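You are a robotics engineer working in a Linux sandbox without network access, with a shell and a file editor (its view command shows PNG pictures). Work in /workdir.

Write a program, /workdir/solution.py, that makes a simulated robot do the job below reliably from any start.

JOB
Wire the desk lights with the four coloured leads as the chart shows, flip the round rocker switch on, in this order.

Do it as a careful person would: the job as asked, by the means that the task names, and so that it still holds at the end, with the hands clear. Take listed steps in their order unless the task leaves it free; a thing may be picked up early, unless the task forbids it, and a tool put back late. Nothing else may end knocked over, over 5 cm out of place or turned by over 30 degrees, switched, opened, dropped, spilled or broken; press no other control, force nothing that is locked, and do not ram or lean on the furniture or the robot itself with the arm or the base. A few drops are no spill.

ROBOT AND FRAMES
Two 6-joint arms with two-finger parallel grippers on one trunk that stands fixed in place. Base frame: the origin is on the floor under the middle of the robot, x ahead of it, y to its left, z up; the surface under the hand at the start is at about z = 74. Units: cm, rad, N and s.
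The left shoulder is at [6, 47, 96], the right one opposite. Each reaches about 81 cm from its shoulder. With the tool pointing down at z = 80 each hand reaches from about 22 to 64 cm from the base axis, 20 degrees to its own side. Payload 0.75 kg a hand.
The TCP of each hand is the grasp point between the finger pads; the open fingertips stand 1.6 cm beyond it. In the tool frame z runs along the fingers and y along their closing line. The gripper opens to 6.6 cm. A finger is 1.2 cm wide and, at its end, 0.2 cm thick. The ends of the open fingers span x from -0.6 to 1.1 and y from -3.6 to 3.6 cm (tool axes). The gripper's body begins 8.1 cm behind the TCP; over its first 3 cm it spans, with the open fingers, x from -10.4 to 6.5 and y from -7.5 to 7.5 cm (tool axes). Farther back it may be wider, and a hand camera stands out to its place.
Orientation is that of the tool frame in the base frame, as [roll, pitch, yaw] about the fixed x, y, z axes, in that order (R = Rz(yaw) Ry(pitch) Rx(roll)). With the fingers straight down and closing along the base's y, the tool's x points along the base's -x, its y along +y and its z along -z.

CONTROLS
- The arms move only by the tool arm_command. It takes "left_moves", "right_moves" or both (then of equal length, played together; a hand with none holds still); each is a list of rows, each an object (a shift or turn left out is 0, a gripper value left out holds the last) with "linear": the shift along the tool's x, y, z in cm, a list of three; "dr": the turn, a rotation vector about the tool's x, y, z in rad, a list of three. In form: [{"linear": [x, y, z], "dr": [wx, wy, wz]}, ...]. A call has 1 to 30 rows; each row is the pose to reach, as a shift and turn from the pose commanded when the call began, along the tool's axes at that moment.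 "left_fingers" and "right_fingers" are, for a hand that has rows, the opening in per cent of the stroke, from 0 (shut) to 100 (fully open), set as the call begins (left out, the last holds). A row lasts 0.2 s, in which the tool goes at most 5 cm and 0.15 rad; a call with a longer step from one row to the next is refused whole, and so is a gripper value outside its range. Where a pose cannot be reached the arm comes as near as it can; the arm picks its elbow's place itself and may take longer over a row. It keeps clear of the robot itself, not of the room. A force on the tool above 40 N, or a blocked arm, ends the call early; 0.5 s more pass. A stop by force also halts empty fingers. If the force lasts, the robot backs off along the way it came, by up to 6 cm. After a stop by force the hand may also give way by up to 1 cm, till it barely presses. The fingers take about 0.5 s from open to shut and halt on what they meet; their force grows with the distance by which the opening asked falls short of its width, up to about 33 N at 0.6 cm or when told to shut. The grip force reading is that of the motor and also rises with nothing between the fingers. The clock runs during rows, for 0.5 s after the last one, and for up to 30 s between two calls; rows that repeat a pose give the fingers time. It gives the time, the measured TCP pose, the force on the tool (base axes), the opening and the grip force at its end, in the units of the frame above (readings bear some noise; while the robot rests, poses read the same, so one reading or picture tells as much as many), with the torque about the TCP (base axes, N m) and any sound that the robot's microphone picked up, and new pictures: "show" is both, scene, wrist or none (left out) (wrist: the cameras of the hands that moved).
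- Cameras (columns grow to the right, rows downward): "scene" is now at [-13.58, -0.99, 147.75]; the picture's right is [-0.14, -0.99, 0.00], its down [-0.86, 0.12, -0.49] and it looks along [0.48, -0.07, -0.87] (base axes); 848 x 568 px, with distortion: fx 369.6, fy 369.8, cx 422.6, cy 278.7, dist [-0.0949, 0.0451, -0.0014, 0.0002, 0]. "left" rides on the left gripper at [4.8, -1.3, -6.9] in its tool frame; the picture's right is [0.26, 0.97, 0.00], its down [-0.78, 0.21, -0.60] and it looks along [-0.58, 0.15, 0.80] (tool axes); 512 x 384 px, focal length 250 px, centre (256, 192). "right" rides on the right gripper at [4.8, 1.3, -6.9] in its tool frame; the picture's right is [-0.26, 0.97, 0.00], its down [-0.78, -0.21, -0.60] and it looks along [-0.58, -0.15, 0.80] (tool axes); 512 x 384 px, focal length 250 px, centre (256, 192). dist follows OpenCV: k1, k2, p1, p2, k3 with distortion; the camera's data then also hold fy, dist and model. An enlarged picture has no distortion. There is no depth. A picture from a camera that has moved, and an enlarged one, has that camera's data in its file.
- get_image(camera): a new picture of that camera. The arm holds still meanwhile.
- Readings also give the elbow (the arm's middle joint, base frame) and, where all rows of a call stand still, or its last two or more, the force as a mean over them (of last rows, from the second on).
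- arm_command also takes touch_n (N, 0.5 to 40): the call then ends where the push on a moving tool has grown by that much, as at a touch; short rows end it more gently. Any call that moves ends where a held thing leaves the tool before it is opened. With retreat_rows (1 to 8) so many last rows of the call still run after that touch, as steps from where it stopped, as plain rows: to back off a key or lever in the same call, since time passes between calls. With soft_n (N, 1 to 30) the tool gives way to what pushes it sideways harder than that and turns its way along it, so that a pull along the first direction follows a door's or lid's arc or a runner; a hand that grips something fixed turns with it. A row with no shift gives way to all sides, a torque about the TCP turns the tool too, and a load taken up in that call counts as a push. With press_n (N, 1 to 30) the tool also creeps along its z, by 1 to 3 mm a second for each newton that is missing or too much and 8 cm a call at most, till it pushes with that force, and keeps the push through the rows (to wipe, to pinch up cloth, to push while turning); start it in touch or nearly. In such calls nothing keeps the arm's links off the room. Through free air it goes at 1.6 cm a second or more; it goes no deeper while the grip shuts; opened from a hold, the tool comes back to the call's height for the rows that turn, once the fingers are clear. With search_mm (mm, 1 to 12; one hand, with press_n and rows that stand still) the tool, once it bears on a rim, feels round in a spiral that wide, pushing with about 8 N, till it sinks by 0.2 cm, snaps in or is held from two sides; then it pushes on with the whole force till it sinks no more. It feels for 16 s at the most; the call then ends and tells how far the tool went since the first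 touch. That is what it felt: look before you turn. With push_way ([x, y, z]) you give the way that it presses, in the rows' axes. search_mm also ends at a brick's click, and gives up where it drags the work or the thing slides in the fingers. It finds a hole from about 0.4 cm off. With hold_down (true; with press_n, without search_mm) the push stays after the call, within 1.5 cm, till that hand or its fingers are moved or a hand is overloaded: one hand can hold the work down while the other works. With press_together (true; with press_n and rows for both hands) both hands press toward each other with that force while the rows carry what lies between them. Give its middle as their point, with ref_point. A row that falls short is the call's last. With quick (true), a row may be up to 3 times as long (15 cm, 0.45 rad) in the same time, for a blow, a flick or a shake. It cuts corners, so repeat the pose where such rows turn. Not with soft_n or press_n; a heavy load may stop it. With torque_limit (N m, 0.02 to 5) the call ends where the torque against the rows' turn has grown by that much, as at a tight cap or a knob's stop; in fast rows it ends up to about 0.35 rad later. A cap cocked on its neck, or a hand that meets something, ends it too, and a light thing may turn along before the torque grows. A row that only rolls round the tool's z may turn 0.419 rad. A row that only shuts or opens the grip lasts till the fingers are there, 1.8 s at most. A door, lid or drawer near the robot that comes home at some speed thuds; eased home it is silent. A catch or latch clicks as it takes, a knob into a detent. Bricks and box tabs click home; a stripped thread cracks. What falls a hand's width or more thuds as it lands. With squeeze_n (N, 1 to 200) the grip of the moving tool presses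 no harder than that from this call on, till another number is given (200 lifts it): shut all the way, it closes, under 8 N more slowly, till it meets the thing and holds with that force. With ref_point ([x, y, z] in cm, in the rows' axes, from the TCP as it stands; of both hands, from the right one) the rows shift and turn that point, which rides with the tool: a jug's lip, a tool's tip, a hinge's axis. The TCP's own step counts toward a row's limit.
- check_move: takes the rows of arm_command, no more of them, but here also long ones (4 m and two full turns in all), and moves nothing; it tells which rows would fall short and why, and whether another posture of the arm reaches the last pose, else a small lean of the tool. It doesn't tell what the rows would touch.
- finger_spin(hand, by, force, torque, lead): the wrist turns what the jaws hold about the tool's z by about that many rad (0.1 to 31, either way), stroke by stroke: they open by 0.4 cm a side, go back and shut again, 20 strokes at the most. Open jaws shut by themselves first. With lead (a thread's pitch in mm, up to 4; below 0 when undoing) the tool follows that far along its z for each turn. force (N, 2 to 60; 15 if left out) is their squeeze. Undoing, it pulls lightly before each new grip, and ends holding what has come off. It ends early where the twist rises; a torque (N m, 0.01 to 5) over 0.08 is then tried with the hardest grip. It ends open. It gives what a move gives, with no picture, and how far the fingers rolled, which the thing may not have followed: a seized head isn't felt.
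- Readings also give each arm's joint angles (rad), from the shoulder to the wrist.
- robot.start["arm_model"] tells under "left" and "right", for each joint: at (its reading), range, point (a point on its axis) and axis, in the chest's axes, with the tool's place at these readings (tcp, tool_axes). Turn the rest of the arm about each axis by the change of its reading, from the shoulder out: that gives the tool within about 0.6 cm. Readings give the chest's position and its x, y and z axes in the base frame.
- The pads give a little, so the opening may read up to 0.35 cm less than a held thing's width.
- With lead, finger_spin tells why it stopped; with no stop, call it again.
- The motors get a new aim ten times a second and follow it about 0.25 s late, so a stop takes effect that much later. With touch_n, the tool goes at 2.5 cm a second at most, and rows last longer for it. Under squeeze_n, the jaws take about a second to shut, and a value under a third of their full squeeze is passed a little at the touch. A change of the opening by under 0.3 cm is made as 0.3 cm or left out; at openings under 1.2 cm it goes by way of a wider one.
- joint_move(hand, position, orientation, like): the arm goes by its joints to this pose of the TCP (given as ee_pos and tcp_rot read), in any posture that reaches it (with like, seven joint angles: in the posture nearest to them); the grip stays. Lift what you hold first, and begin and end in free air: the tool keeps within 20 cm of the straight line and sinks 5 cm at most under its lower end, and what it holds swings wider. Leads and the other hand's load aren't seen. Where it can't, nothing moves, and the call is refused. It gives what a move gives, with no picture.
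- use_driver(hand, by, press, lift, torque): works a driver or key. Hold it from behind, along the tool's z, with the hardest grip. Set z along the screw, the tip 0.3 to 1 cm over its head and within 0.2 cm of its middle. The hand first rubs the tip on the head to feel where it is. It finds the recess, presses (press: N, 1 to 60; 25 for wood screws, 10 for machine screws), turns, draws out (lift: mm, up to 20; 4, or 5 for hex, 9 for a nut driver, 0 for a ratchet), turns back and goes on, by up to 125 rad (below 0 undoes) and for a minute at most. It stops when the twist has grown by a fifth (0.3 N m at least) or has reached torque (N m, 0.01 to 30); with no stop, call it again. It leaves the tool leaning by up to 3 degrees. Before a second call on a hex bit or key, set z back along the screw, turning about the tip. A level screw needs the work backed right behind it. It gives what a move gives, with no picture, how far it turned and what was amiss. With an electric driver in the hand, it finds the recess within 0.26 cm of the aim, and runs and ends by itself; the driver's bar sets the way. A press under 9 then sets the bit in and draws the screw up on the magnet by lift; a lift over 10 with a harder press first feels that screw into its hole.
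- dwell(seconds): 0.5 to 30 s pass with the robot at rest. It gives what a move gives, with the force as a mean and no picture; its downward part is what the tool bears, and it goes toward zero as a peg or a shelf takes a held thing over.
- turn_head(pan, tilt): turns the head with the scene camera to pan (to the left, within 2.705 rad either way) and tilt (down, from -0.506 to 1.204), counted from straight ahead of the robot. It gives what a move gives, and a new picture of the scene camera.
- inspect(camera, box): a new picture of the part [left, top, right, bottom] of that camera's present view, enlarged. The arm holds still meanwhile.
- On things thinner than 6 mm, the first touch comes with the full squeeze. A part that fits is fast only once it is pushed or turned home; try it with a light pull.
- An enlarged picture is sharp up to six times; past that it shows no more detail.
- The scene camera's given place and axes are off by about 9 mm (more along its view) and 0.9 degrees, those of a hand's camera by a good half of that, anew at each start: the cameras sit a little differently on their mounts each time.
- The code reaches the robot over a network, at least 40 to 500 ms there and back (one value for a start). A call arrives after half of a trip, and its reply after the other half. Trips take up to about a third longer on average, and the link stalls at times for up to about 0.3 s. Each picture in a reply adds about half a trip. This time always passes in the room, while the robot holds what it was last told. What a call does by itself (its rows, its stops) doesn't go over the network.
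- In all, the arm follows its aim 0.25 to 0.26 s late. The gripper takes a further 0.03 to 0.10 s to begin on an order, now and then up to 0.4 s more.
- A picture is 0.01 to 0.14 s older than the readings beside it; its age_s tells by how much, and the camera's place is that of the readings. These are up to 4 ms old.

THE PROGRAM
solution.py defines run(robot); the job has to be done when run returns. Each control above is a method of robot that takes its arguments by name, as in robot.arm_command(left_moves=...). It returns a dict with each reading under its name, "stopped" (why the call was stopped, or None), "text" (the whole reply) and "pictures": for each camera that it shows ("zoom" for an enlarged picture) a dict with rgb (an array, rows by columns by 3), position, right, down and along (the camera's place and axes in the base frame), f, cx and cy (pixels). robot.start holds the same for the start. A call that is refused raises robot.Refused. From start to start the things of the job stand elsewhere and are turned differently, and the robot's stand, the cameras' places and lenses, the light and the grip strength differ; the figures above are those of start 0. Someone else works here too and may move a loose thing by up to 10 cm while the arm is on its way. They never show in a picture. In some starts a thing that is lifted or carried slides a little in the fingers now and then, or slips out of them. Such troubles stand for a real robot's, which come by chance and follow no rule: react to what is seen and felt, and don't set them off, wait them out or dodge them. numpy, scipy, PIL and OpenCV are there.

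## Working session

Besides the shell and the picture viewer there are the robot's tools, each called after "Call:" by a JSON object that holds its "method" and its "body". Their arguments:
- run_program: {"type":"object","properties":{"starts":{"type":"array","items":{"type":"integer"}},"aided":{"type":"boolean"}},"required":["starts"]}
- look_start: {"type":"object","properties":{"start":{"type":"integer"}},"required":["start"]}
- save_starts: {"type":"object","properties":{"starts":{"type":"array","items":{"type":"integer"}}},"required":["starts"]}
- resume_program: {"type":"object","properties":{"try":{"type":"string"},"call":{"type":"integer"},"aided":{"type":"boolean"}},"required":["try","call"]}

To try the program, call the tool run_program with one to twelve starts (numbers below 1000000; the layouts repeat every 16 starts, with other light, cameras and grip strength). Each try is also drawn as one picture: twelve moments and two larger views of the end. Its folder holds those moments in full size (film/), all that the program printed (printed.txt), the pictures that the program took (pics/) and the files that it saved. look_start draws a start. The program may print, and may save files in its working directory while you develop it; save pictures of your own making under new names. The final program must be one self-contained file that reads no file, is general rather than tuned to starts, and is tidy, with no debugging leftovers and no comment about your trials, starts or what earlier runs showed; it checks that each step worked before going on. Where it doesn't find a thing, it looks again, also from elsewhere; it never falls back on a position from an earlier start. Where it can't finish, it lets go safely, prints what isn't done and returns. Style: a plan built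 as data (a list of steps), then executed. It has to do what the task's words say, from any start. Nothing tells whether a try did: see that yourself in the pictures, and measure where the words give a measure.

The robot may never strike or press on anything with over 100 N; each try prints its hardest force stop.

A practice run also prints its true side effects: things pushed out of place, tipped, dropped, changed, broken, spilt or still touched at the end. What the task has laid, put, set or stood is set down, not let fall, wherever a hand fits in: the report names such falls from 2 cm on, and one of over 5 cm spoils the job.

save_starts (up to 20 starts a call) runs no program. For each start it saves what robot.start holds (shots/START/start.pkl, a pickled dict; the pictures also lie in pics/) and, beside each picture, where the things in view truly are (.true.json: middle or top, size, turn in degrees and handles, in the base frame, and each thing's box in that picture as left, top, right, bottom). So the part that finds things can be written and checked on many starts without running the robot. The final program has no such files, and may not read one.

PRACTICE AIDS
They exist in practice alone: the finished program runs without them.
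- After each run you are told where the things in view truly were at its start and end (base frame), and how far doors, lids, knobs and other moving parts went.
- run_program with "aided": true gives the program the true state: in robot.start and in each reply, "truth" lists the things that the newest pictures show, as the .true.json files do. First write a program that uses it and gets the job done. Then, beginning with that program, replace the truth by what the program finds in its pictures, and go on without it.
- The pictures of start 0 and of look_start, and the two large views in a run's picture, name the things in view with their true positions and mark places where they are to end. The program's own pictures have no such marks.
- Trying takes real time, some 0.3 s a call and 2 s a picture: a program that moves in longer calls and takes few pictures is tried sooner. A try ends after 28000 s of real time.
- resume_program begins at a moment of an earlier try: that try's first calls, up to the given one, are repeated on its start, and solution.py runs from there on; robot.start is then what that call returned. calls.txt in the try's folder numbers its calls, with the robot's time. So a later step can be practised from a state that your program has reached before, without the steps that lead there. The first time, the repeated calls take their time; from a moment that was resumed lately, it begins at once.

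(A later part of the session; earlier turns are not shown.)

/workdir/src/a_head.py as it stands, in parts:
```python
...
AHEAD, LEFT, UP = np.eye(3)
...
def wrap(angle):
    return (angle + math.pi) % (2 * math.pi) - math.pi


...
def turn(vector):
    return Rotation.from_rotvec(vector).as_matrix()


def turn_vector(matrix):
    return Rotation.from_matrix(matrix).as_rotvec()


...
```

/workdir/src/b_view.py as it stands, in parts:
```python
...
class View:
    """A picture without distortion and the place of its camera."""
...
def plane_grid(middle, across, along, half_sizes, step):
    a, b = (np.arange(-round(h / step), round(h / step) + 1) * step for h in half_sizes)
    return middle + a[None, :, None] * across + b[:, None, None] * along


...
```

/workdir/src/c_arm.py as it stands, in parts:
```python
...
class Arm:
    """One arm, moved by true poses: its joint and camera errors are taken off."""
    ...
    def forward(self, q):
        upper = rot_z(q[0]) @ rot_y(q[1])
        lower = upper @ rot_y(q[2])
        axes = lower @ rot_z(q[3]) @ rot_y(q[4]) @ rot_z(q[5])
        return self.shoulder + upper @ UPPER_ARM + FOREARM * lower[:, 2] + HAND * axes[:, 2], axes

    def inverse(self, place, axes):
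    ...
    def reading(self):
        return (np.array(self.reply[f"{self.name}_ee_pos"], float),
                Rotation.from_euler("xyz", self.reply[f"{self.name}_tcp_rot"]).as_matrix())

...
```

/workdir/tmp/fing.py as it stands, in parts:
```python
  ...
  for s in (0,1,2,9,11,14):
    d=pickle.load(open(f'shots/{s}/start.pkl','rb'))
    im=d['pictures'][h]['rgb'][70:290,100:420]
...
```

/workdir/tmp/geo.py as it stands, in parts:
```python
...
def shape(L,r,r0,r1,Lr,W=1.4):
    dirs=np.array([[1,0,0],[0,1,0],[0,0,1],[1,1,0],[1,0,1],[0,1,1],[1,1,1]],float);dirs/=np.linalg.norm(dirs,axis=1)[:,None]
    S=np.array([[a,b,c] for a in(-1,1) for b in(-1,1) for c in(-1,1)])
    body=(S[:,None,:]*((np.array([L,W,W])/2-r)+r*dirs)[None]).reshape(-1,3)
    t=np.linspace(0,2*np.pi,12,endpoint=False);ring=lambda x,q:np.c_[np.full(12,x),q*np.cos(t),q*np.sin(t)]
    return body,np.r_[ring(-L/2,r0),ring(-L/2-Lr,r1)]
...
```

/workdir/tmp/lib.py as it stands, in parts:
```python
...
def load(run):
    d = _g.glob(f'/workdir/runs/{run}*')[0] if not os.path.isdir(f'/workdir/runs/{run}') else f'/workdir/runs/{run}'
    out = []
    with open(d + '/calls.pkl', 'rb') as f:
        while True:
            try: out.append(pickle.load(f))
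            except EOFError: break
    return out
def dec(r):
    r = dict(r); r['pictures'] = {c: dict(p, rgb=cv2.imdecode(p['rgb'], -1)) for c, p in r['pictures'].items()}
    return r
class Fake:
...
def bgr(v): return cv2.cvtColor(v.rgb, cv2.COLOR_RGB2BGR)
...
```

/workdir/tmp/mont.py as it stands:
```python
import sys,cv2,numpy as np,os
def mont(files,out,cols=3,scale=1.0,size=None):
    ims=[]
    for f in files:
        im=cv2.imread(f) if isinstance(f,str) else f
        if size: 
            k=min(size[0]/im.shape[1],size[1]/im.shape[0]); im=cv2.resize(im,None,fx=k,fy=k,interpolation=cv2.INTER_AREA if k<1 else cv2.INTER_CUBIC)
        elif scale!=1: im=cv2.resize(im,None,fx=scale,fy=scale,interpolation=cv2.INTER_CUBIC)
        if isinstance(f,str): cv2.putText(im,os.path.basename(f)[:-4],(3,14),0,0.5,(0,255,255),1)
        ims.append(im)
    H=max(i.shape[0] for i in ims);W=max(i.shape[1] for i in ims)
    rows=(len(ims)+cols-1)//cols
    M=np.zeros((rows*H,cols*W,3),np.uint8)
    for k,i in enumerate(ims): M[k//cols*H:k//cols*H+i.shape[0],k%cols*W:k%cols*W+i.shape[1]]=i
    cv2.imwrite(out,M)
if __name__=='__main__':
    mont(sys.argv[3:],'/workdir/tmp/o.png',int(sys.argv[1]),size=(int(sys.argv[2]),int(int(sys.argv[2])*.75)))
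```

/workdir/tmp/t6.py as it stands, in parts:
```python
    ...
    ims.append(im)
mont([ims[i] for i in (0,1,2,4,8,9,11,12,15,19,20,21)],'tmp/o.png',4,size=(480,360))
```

View /workdir/runs/009_start0/film.png

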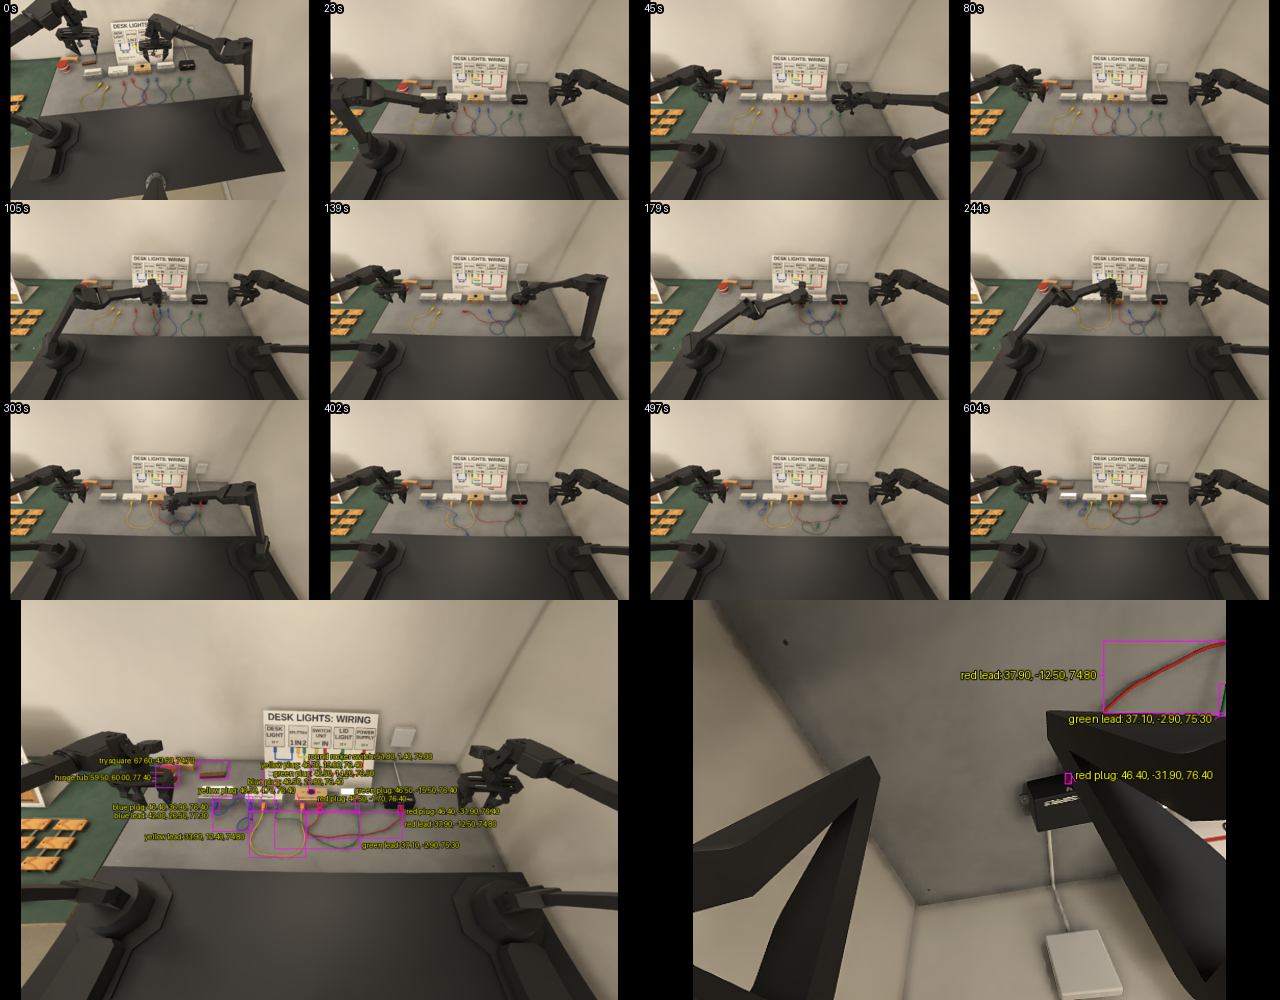

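```bash
cd /workdir && python3 tmp/t8.py 009_start0 009_start9 | head -60; python3 - <<'E'
exec(open('/workdir/tmp/lib.py').read())
c=load('009_start0')
print(c[100][1]); print(c[100][2]['text']); print(c[100][2].keys())
print(c[151][2]['text'])
E
```

```text
009_start0 left 83
  j 0 sag,lag,speed,posture [ 0.4  2.   3.8 -1. ] rms 2.1 34
  j 1 sag,lag,speed,posture [-19.4  14.8 -16.6 -14.6] rms 4.4 57
  j 2 sag,lag,speed,posture [-7.5  3.3 74.5 -6.9] rms 5.8 48
  j 3 sag,lag,speed,posture [ 2.1  2.2 18.9  3.4] rms 4.7 49
  j 4 sag,lag,speed,posture [0.9 2.4 4.8 0.3] rms 5.4 51
  j 5 sag,lag,speed,posture [ 0.3  0.8 26.6  1.2] rms 5.0 56
009_start0 right 42
  j 0 sag,lag,speed,posture [-2.1  3.3 -9.  -6.9] rms 2.3 21
  j 1 sag,lag,speed,posture [-19.1  14.1 -51.3 -16.9] rms 3.5 36
  j 2 sag,lag,speed,posture [-6.3  6.2 27.6  0.9] rms 5.3 22
  j 3 sag,lag,speed,posture [-0.3  0.1 84.   1.7] rms 5.3 33
  j 4 sag,lag,speed,posture [-0.5  1.5 33.4  0.5] rms 4.2 29
  j 5 sag,lag,speed,posture [ -3.1   1.2  49.7 -14.9] rms 6.2 35
009_start9 left 79
  j 0 sag,lag,speed,posture [ 0.1  1.6 13.4  0.4] rms 2.7 31
  j 1 sag,lag,speed,posture [-19.8  17.  -47.8 -15.8] rms 4.3 52
  j 2 sag,lag,speed,posture [ -7.1   2.5 115.3   0.6] rms 4.9 45
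  j 3 sag,lag,speed,posture [ 1.2  2.8 -8.1 -0.1] rms 3.6 42
  j 4 sag,lag,speed,posture [-0.2  0.9 47.2 -1.1] rms 3.7 49
  j 5 sag,lag,speed,posture [ -0.2   4.1 -10.1   1.1] rms 4.4 56
009_start9 right 73
  j 0 sag,lag,speed,posture [ 0.7  1.3 20.1  0.8] rms 1.7 30
  j 1 sag,lag,speed,posture [-20.4  15.1  -1.7 -19.9] rms 5.3 48
  j 2 sag,lag,speed,posture [-7.8  6.4 31.1 -0. ] rms 5.5 40
  j 3 sag,lag,speed,posture [ 1.1  2.5 56.1  0.7] rms 10.2 53
  j 4 sag,lag,speed,posture [ 0.8  1.4 62.8  2.2] rms 4.8 55
  j 5 sag,lag,speed,posture [ 0.3  2.3 18.1 -0.8] rms 8.2 57
136 10 dcmd [-392.4  655.   -70.6    9.9 -740.9  121.3] dq [-399.   656.7  -83.7   17.8 -739.   111.8] d [-0.9 -3.5 -0.6 -2.9 -1.9 -0.6]
138 1 dcmd [  9.5  72.5  26.2 -21.5 -94.2  78.3] dq [   8.8   74.9   28.9  -19.9 -100.7   74.8] d [-0.2 -5.9 -3.2 -4.5  4.5  2.8]
139 1 dcmd [-6.6  0.3 -0.5 -1.9 10.3 -8.7] dq [-0.2  1.7  3.  -3.4  9.3  0.5] d [-6.6 -7.3 -6.7 -3.   5.5 -6.4]
140 1 dcmd [ -2.5  -0.9 -14.6   0.4  -8.2  -3. ] dq [ -0.4   0.6  -4.2 -11.5  -2.4   5.1] d [ -8.6  -8.7 -17.    8.9  -0.2 -14.5]
141 6 dcmd [ -0.3  70.1 -13.2   4.8 -57.    1.1] dq [ -2.   67.7 -19.6  -3.1 -52.2   2.7] d [ -7.   -6.3 -10.6  16.8  -5.  -16.1]
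142 3 dcmd [0. 0. 0. 0. 0. 0.] dq [-1.2 -0.1 -0.  -0.6 -1.9  1.4] d [ -5.8  -6.3 -10.6  17.3  -3.1 -17.5]
143 4 dcmd [  -0.  -109.2   -4.3    2.    95.6   -2.2] dq [ -7.  -86.4   0.5  23.9  85.4 -28.1] d [  1.2 -29.1 -15.5  -4.6   7.1   8.4]
144 13 dcmd [ -355.9   542.7  -960.1   170.3   511.5 -1018.4] dq [ -355.8   522.3  -963.7   166.1   516.1 -1011.7] d [  1.1  -8.7 -12.   -0.4   2.4   1.7]
145 2 dcmd [ 14.6  25.5 -44.3  -3.6  16.4  18.9] dq [ 14.6  24.  -39.5  -1.6  12.1  16.8] d [  1.1  -7.3 -16.8  -2.4   6.8   3.8]
147 4 dcmd [ 25.6  39.2 -83.3 -16.2  46.8  39.7] dq [ 24.5  40.5 -82.7 -20.8  45.8  41.7] d [  2.2  -8.6 -17.4   2.2   7.7   1.8]
148 1 dcmd [ 1.6 -1.1 -0.2  9.4  0.8 -0.6] dq [ 0.6  0.6 -4.8  3.5  5.3  0.3] d [  3.2 -10.3 -12.9   8.2   3.3   0.9]
149 1 dcmd [  1.1 -25.5  15.1   1.   -8.9  -0.8] dq [  0.9   0.3  15.1   9.1 -10.2  -0.7] d [  3.3 -36.1 -12.9   0.2   4.6   0.8]
150 1 dcmd [  0.4  -1.7 -19.4 -11.3  10.2  -0.3] dq [  0.1  -0.7 -25.   -8.5  20.    0.4] d [  3.6 -37.1  -7.3  -2.6  -5.2   0.1]
221 3 dcmd [0. 0. 0. 0. 0. 0.] dq [-0.3  1.3 -0.8  1.8  1.   0.8] d [ 0.9 -4.9 -7.4  5.   2.4 -3.5]
222 6 dcmd [-75.2  34.3 -93.1 -19.1  68.  -52.1] dq [-68.1  27.9 -65.4 -14.2  51.2 -54.6] d [ -6.1   1.5 -35.1   0.1  19.2  -1. ]
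223 4 dcmd [ -0.  -76.6  -5.   -5.3  55.5  21.9] dq [ -3.6 -26.6 -37.9  -7.5  78.6  19.1] d [ -2.5 -48.5  -2.2   2.3  -3.9   1.8]
224 21 dcmd [ 968.3 -523.8 1110.7  -38.  -897.7 1474.4] dq [ 968.3 -567.6 1119.5  -39.9 -904.5 1481.6] d [ -2.5  -4.7 -11.    4.2   2.9  -5.4]
225 2 dcmd [  9.1  33.4 -36.7  -7.6  -4.   16.2] dq [  2.   31.8 -40.2   6.8   4.7  -3.7] d [  4.6  -3.   -7.4 -10.2  -5.8  14.5]
227 4 dcmd [  7.4  23.9  -9.6  60.  -43.1 -49.7] dq [  8.5  22.1  -8.1  37.6 -45.4 -21.1] d [  3.5  -1.2  -8.8  12.2  -3.6 -14.1]
228 1 dcmd [  0.5   2.2  15.6  19.4 -11.9 -22.7] dq [  2.2   3.9   2.5  11.5  -7.7 -21.5] d [  1.8  -2.9   4.3  20.1  -7.8 -15.4]
{'right_moves': [{}, {}, {}, {}, {}], 'press_n': 22, 'push_way': [-0.9471754569567598, -0.0017912182944274325, 0.3207108437140455], 'search_mm': 4}
time_s: 139.1
left_ee_pos: [29.97, 42.46, 98.36]
left_tcp_rot: [-3.084, 0.016, -3.096]
left_force: [1.1, 0.1, 0.7]
left_mean force: [1.21, -0.35, -0.23]
left_torque: [0.01, 0.13, -0.02]
left_grip_width: 6.6
left_grip_force: 0.1
left_joint angles: [0.143, -0.363, 0.0, 2.199, 0.056, 1.281, 0.171]
left_elbow: [1.0, 47.69, 126.2]
right_ee_pos: [46.4, -31.94, 78.36]
right_tcp_rot: [-3.124, 0.255, -3.112]
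right_force: [-2.1, -1.4, 6.1]
right_mean force: [-15.21, -2.64, 4.26]
right_torque: [-0.04, -0.14, -0.04]
right_grip_width: 1.27
right_grip_force: 33.1
right_joint angles: [0.407, 0.461, 0.0, 1.96, -0.229, 0.501, 0.567]
right_elbow: [23.19, -39.6, 120.19]
right joints allow a turn about the tool's z of: [2.443, -3.665]
the right tool went since the first touch: [0.91, -0.08, 0.26]
chest position: [-0.01, -0.0, 96.02]
chest axes: [[1.0, 0.0001, 0.0002], [-0.0001, 1.0, 0.0], [-0.0002, 0.0, 1.0]]
head pan, tilt: [-0.002, 0.848]
heard: snap
stopped in row 5 (right hand): it sank and bears again, or is held from two sides; the commanded pose is now the measured one
dict_keys(['stopped', 'text', 'time_s', 'left_ee_pos', 'left_tcp_rot', 'left_force', 'left_mean force', 'left_torque', 'left_grip_width', 'left_grip_force', 'left_joint angles', 'left_elbow', 'right_ee_pos', 'right_tcp_rot', 'right_force', 'right_mean force', 'right_torque', 'right_grip_width', 'right_grip_force', 'right_joint angles', 'right_elbow', "right joints allow a turn about the tool's z of", 'the right tool went since the first touch', 'chest position', 'chest axes', 'head pan, tilt', 'heard', 'stopped in row 5 (right hand)', 'truth', 'pictures'])
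time_s: 224.1
left_ee_pos: [45.72, 4.09, 78.17]
left_tcp_rot: [-3.084, 0.104, 3.124]
left_force: [-20.0, 8.1, -2.1]
left_mean force: [-12.71, 1.12, -0.43]
left_torque: [-0.06, 0.14, -0.04]
left_grip_width: 1.27
left_grip_force: 33.2
left_joint angles: [0.838, 0.963, 0.0, 0.956, -0.042, 1.11, 0.833]
left_elbow: [24.8, 26.21, 108.29]
right_ee_pos: [29.86, -42.82, 98.29]
right_tcp_rot: [3.117, 0.021, -3.108]
right_force: [-0.3, 0.6, -0.5]
right_mean force: [-0.06, -0.13, 0.06]
right_torque: [-0.02, 0.0, 0.03]
right_grip_width: 6.55
right_grip_force: 0.1
right_joint angles: [0.155, -0.367, 0.0, 2.204, 0.023, 1.283, 0.113]
right_elbow: [0.9, -47.79, 126.08]
left joints allow a turn about the tool's z of: [3.84, -2.094]
the left tool went since the first touch: [0.05, 0.07, -1.1]
chest position: [-0.01, -0.0, 96.02]
chest axes: [[1.0, 0.0, 0.0003], [0.0, 1.0, 0.0], [-0.0003, 0.0, 1.0]]
head pan, tilt: [-0.002, 0.848]
stops so far: 1, the hardest at 40 N
```

```bash
cd /workdir && cat > tmp/t9.py <<'E'
exec(open('/workdir/tmp/lib.py').read())
def jr(a,r): return np.array(r[f'{a.name}_joint angles'])[[0,1,3,4,5,6]]*np.where([1,0,0,1,0,1],-a.side,1)
np.set_printoptions(precision=2)
for run in ('009_start0','009_start9'):
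  calls=load(run); robot=Fake(calls)
  for name in ('left','right'):
    a=Arm(robot,name); D=[]; C=[]
    for i,(n,kw,r) in enumerate(calls):
        if n=='arm_command' and f'{name}_moves' in kw:
            a.reply=r; p,ax=a.reading(); p2,ax2=a.forward(jr(a,r)); D.append(np.r_[p-p2,1000*turn_vector(ax@ax2.T)])
        if n=='get_image' and kw['camera']==name:
            v=View(dec(r)['pictures'][name],name); p2,ax2=a.forward(jr(a,a.reply)); p,ax=a.reading()
            C.append(np.r_[ax2.T@(v.place-p2),1000*turn_vector(ax2.T@v.axes),ax.T@(v.place-p),1000*turn_vector(ax.T@v.axes)])
    print(run,name,'mean',np.mean(D,0),'std',np.std(D,0)); print('   mount std joints',np.std(C,0)[:6],' pose',np.std(C,0)[6:])
    # after stops: which base explains the following moves better
    res={0:[],1:[]}
    for hyp in (0,1):
        cmd=None; k=0
        for i,(n,kw,r) in enumerate(calls):
            if n=='joint_move' and kw['hand']==name: cmd=None
            if n=='arm_command' and f'{name}_moves' in kw:
                a.reply=r
                if r['stopped'] or 'now the measured one' in r['text']:
                    cmd=a.reading() if hyp==0 else a.forward(jr(a,r)); continue
                if 'out of reach' in r['text'] or 'press_n' in kw: cmd=None
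                if cmd is None: continue
                m=kw[f'{name}_moves'][-1]; cmd=(cmd[0]+cmd[1]@m.get('linear',[0,0,0]),cmd[1]@turn(m.get('dr',[0,0,0])))
                if len(kw[f'{name}_moves'])>8: res[hyp].append(wrap(a.inverse(*cmd)-jr(a,r))*1000)
        print('   hyp',hyp,len(res[hyp]),np.std(res[hyp],0))
E
python3 tmp/t9.py
```

```text
009_start0 left mean [ 0.01  0.   -0.   -0.2  -0.51  0.75] std [0.03 0.03 0.03 1.01 1.11 1.05]
   mount std joints [0.04 0.04 0.04 1.53 1.43 1.04]  pose [0.05 0.02 0.03 1.46 1.72 0.97]
   hyp 0 4 [ 8.03  8.26 11.41  2.88  8.78 11.36]
   hyp 1 4 [ 7.24  8.31 10.2   2.12  7.75 10.1 ]
009_start0 right mean [ 0.01 -0.   -0.01  0.16 -0.79 -0.6 ] std [0.03 0.03 0.03 1.1  0.89 1.01]
   mount std joints [0.02 0.04 0.03 1.06 0.76 1.76]  pose [0.02 0.04 0.03 1.29 1.13 1.66]
   hyp 0 1 [0. 0. 0. 0. 0. 0.]
   hyp 1 1 [0. 0. 0. 0. 0. 0.]
009_start9 left mean [ 0.01  0.   -0.   -0.13 -0.67  0.87] std [0.03 0.03 0.04 1.   1.01 1.05]
   mount std joints [0.03 0.03 0.03 1.09 2.01 1.35]  pose [0.02 0.02 0.03 0.95 1.79 1.34]
   hyp 0 4 [3.11 3.19 4.34 3.92 3.47 4.46]
   hyp 1 4 [3.7  2.42 3.05 4.47 2.16 5.14]
009_start9 right mean [ 0.01  0.    0.    0.36 -0.75 -0.71] std [0.03 0.03 0.03 1.03 0.91 1.11]
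   mount std joints [0.03 0.04 0.04 1.53 1.42 0.95]  pose [0.04 0.03 0.03 1.3  1.16 0.97]
   hyp 0 2 [2.93 1.06 3.44 1.27 1.57 1.14]
   hyp 1 2 [3.57 0.88 3.13 0.97 2.02 2.4 ]
```

```bash
cd /workdir && cat > tmp/t10.py <<'E'
exec(open('/workdir/tmp/lib.py').read())
import json
ims=[]
for s in range(16):
    st=pickle.load(open(f'shots/{s}/start.pkl','rb')); p=st['pictures']['scene']; v=View(p,'scene')
    K=np.array([[p['f'],0,p['cx']],[0,p.get('fy',p['f']),p['cy']],[0,0,1]]); D=np.array(p.get('dist',[0]*5),float)
    g=plane_grid(np.array([40,0,74.5]),-LEFT,-AHEAD,(55,22),0.22)
    loc=(g.reshape(-1,3)-v.place)@v.axes
    px=cv2.projectPoints(loc,np.zeros(3),np.zeros(3),K,D)[0].reshape(g.shape[:2]+(2,)).astype(np.float32)
    im=cv2.remap(bgr(v),px[...,0],px[...,1],cv2.INTER_CUBIC); im=cv2.convertScaleAbs(im,alpha=150/np.median(im))
    cv2.putText(im,str(s),(3,16),0,0.6,(0,255,255),2); ims.append(im)
mont(ims,'tmp/o.png',3)
E
python3 tmp/t10.py
```

```text
(no output)
```

View /workdir/tmp/o.png

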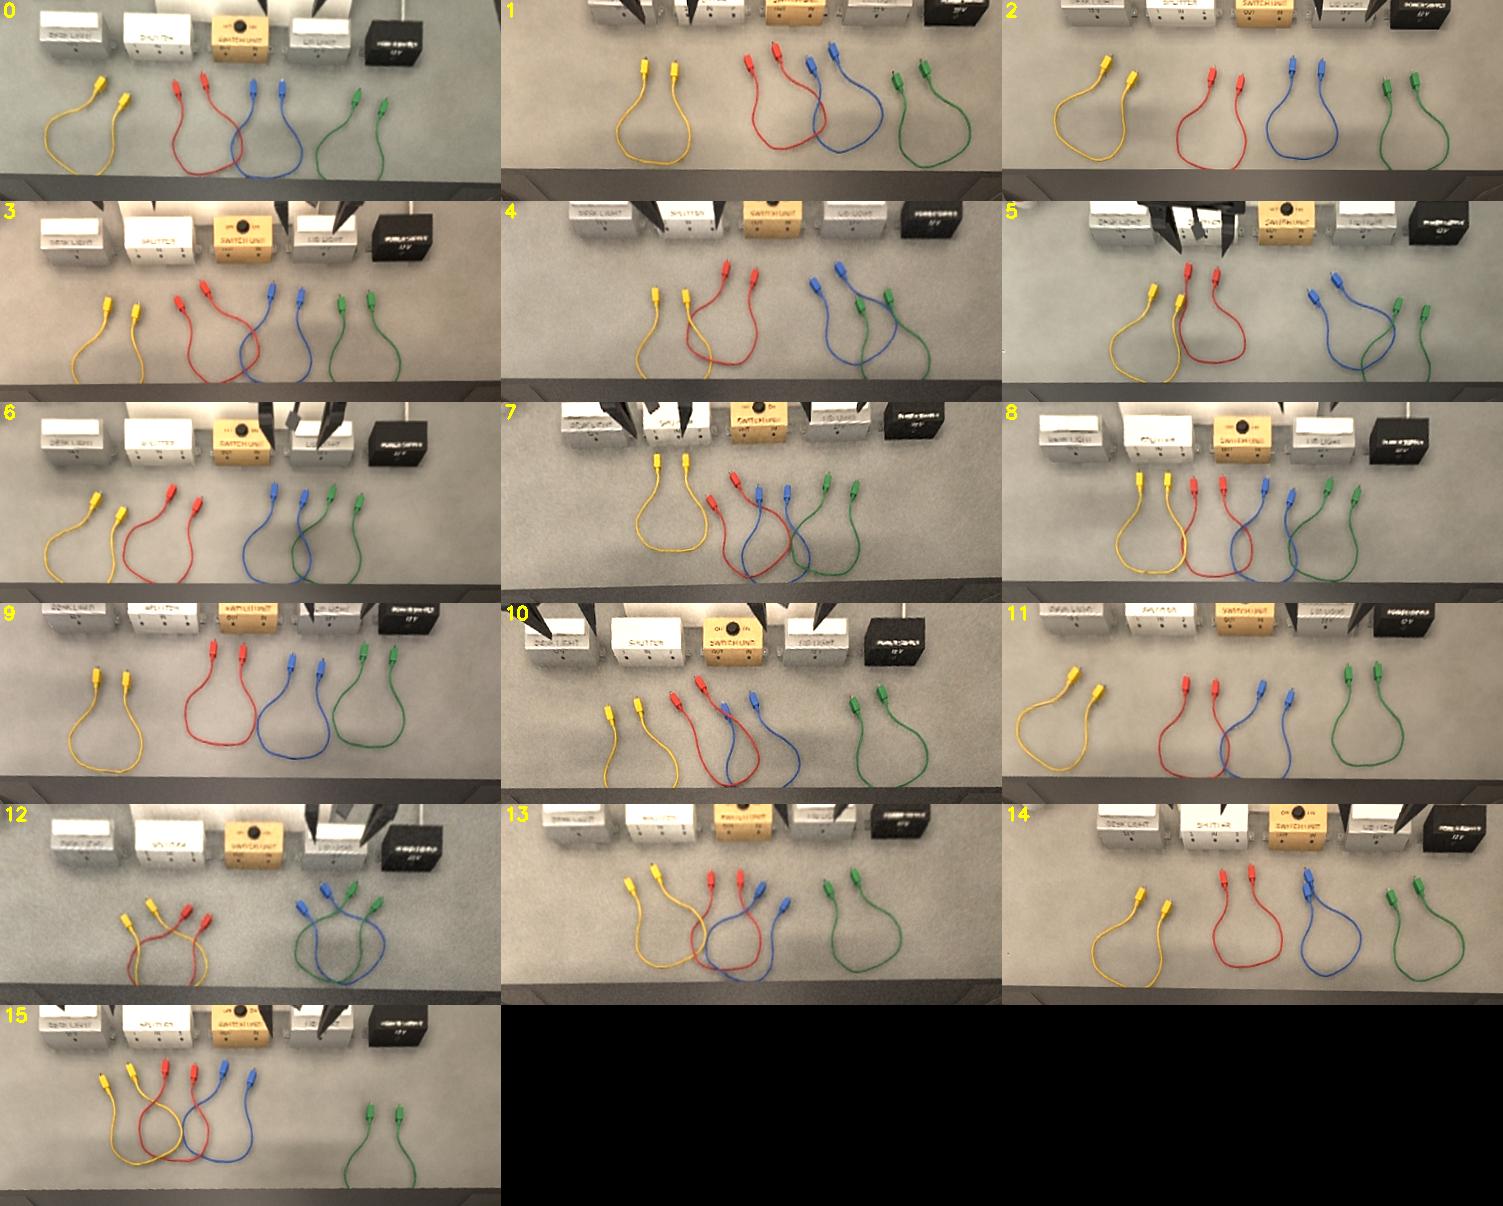

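```bash
cd /workdir && python3 - <<'E'
exec(open('/workdir/tmp/lib.py').read())
ims=[]
for run in ('009_start0','009_start9'):
    c=load(run)
    I=[i for i,(n,kw,r) in enumerate(c) if n=='inspect' and kw['camera']=='scene']
    for i in (I[-3],I[-2],I[-1]):
        im=cv2.cvtColor(dec(c[i][2])['pictures']['zoom']['rgb'],cv2.COLOR_RGB2BGR); ims.append(im); print(i,im.shape,np.percentile(im.min(2),[50,99,99.9]))
mont(ims,'tmp/o.png',3,size=(520,390))
c=load('009_start0')
print([k for k in c[263][2] if 'reach' in k or 'row' in k], [l for l in c[263][2]['text'].split('\n') if 'reach' in l], len(c[263][1]['left_moves']))
print([l for l in c[272][2]['text'].split('\n') if 'reach' in l], len(c[272][1]['left_moves']))
print([l for l in c[332][2]['text'].split('\n') if 'reach' in l], len(c[332][1]['left_moves']))
E
```

```text
373 (572, 848, 3) [ 97. 137. 194.]
374 (572, 848, 3) [111. 194. 210.]
386 (572, 848, 3) [113. 205. 251.]
379 (572, 848, 3) [100. 131. 201.]
380 (572, 848, 3) [119. 196. 218.]
390 (572, 848, 3) [114. 213. 255.]
['left hand out of reach, approached as far as the arm can'] ["left hand out of reach, approached as far as the arm can: row 11 (row 11: the arm would meet the robot's body; short by 0.1 cm and 0.07 rad)"] 30
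['left hand out of reach, approached as far as the arm can: row 6 (row 6: the arm is stretched; short by 0.6 cm and 0.0 rad)'] 12
["left hand out of reach, approached as far as the arm can: row 5 (row 5: the arm would meet the robot's body; short by 0.8 cm and 0.0 rad)"] 6
```

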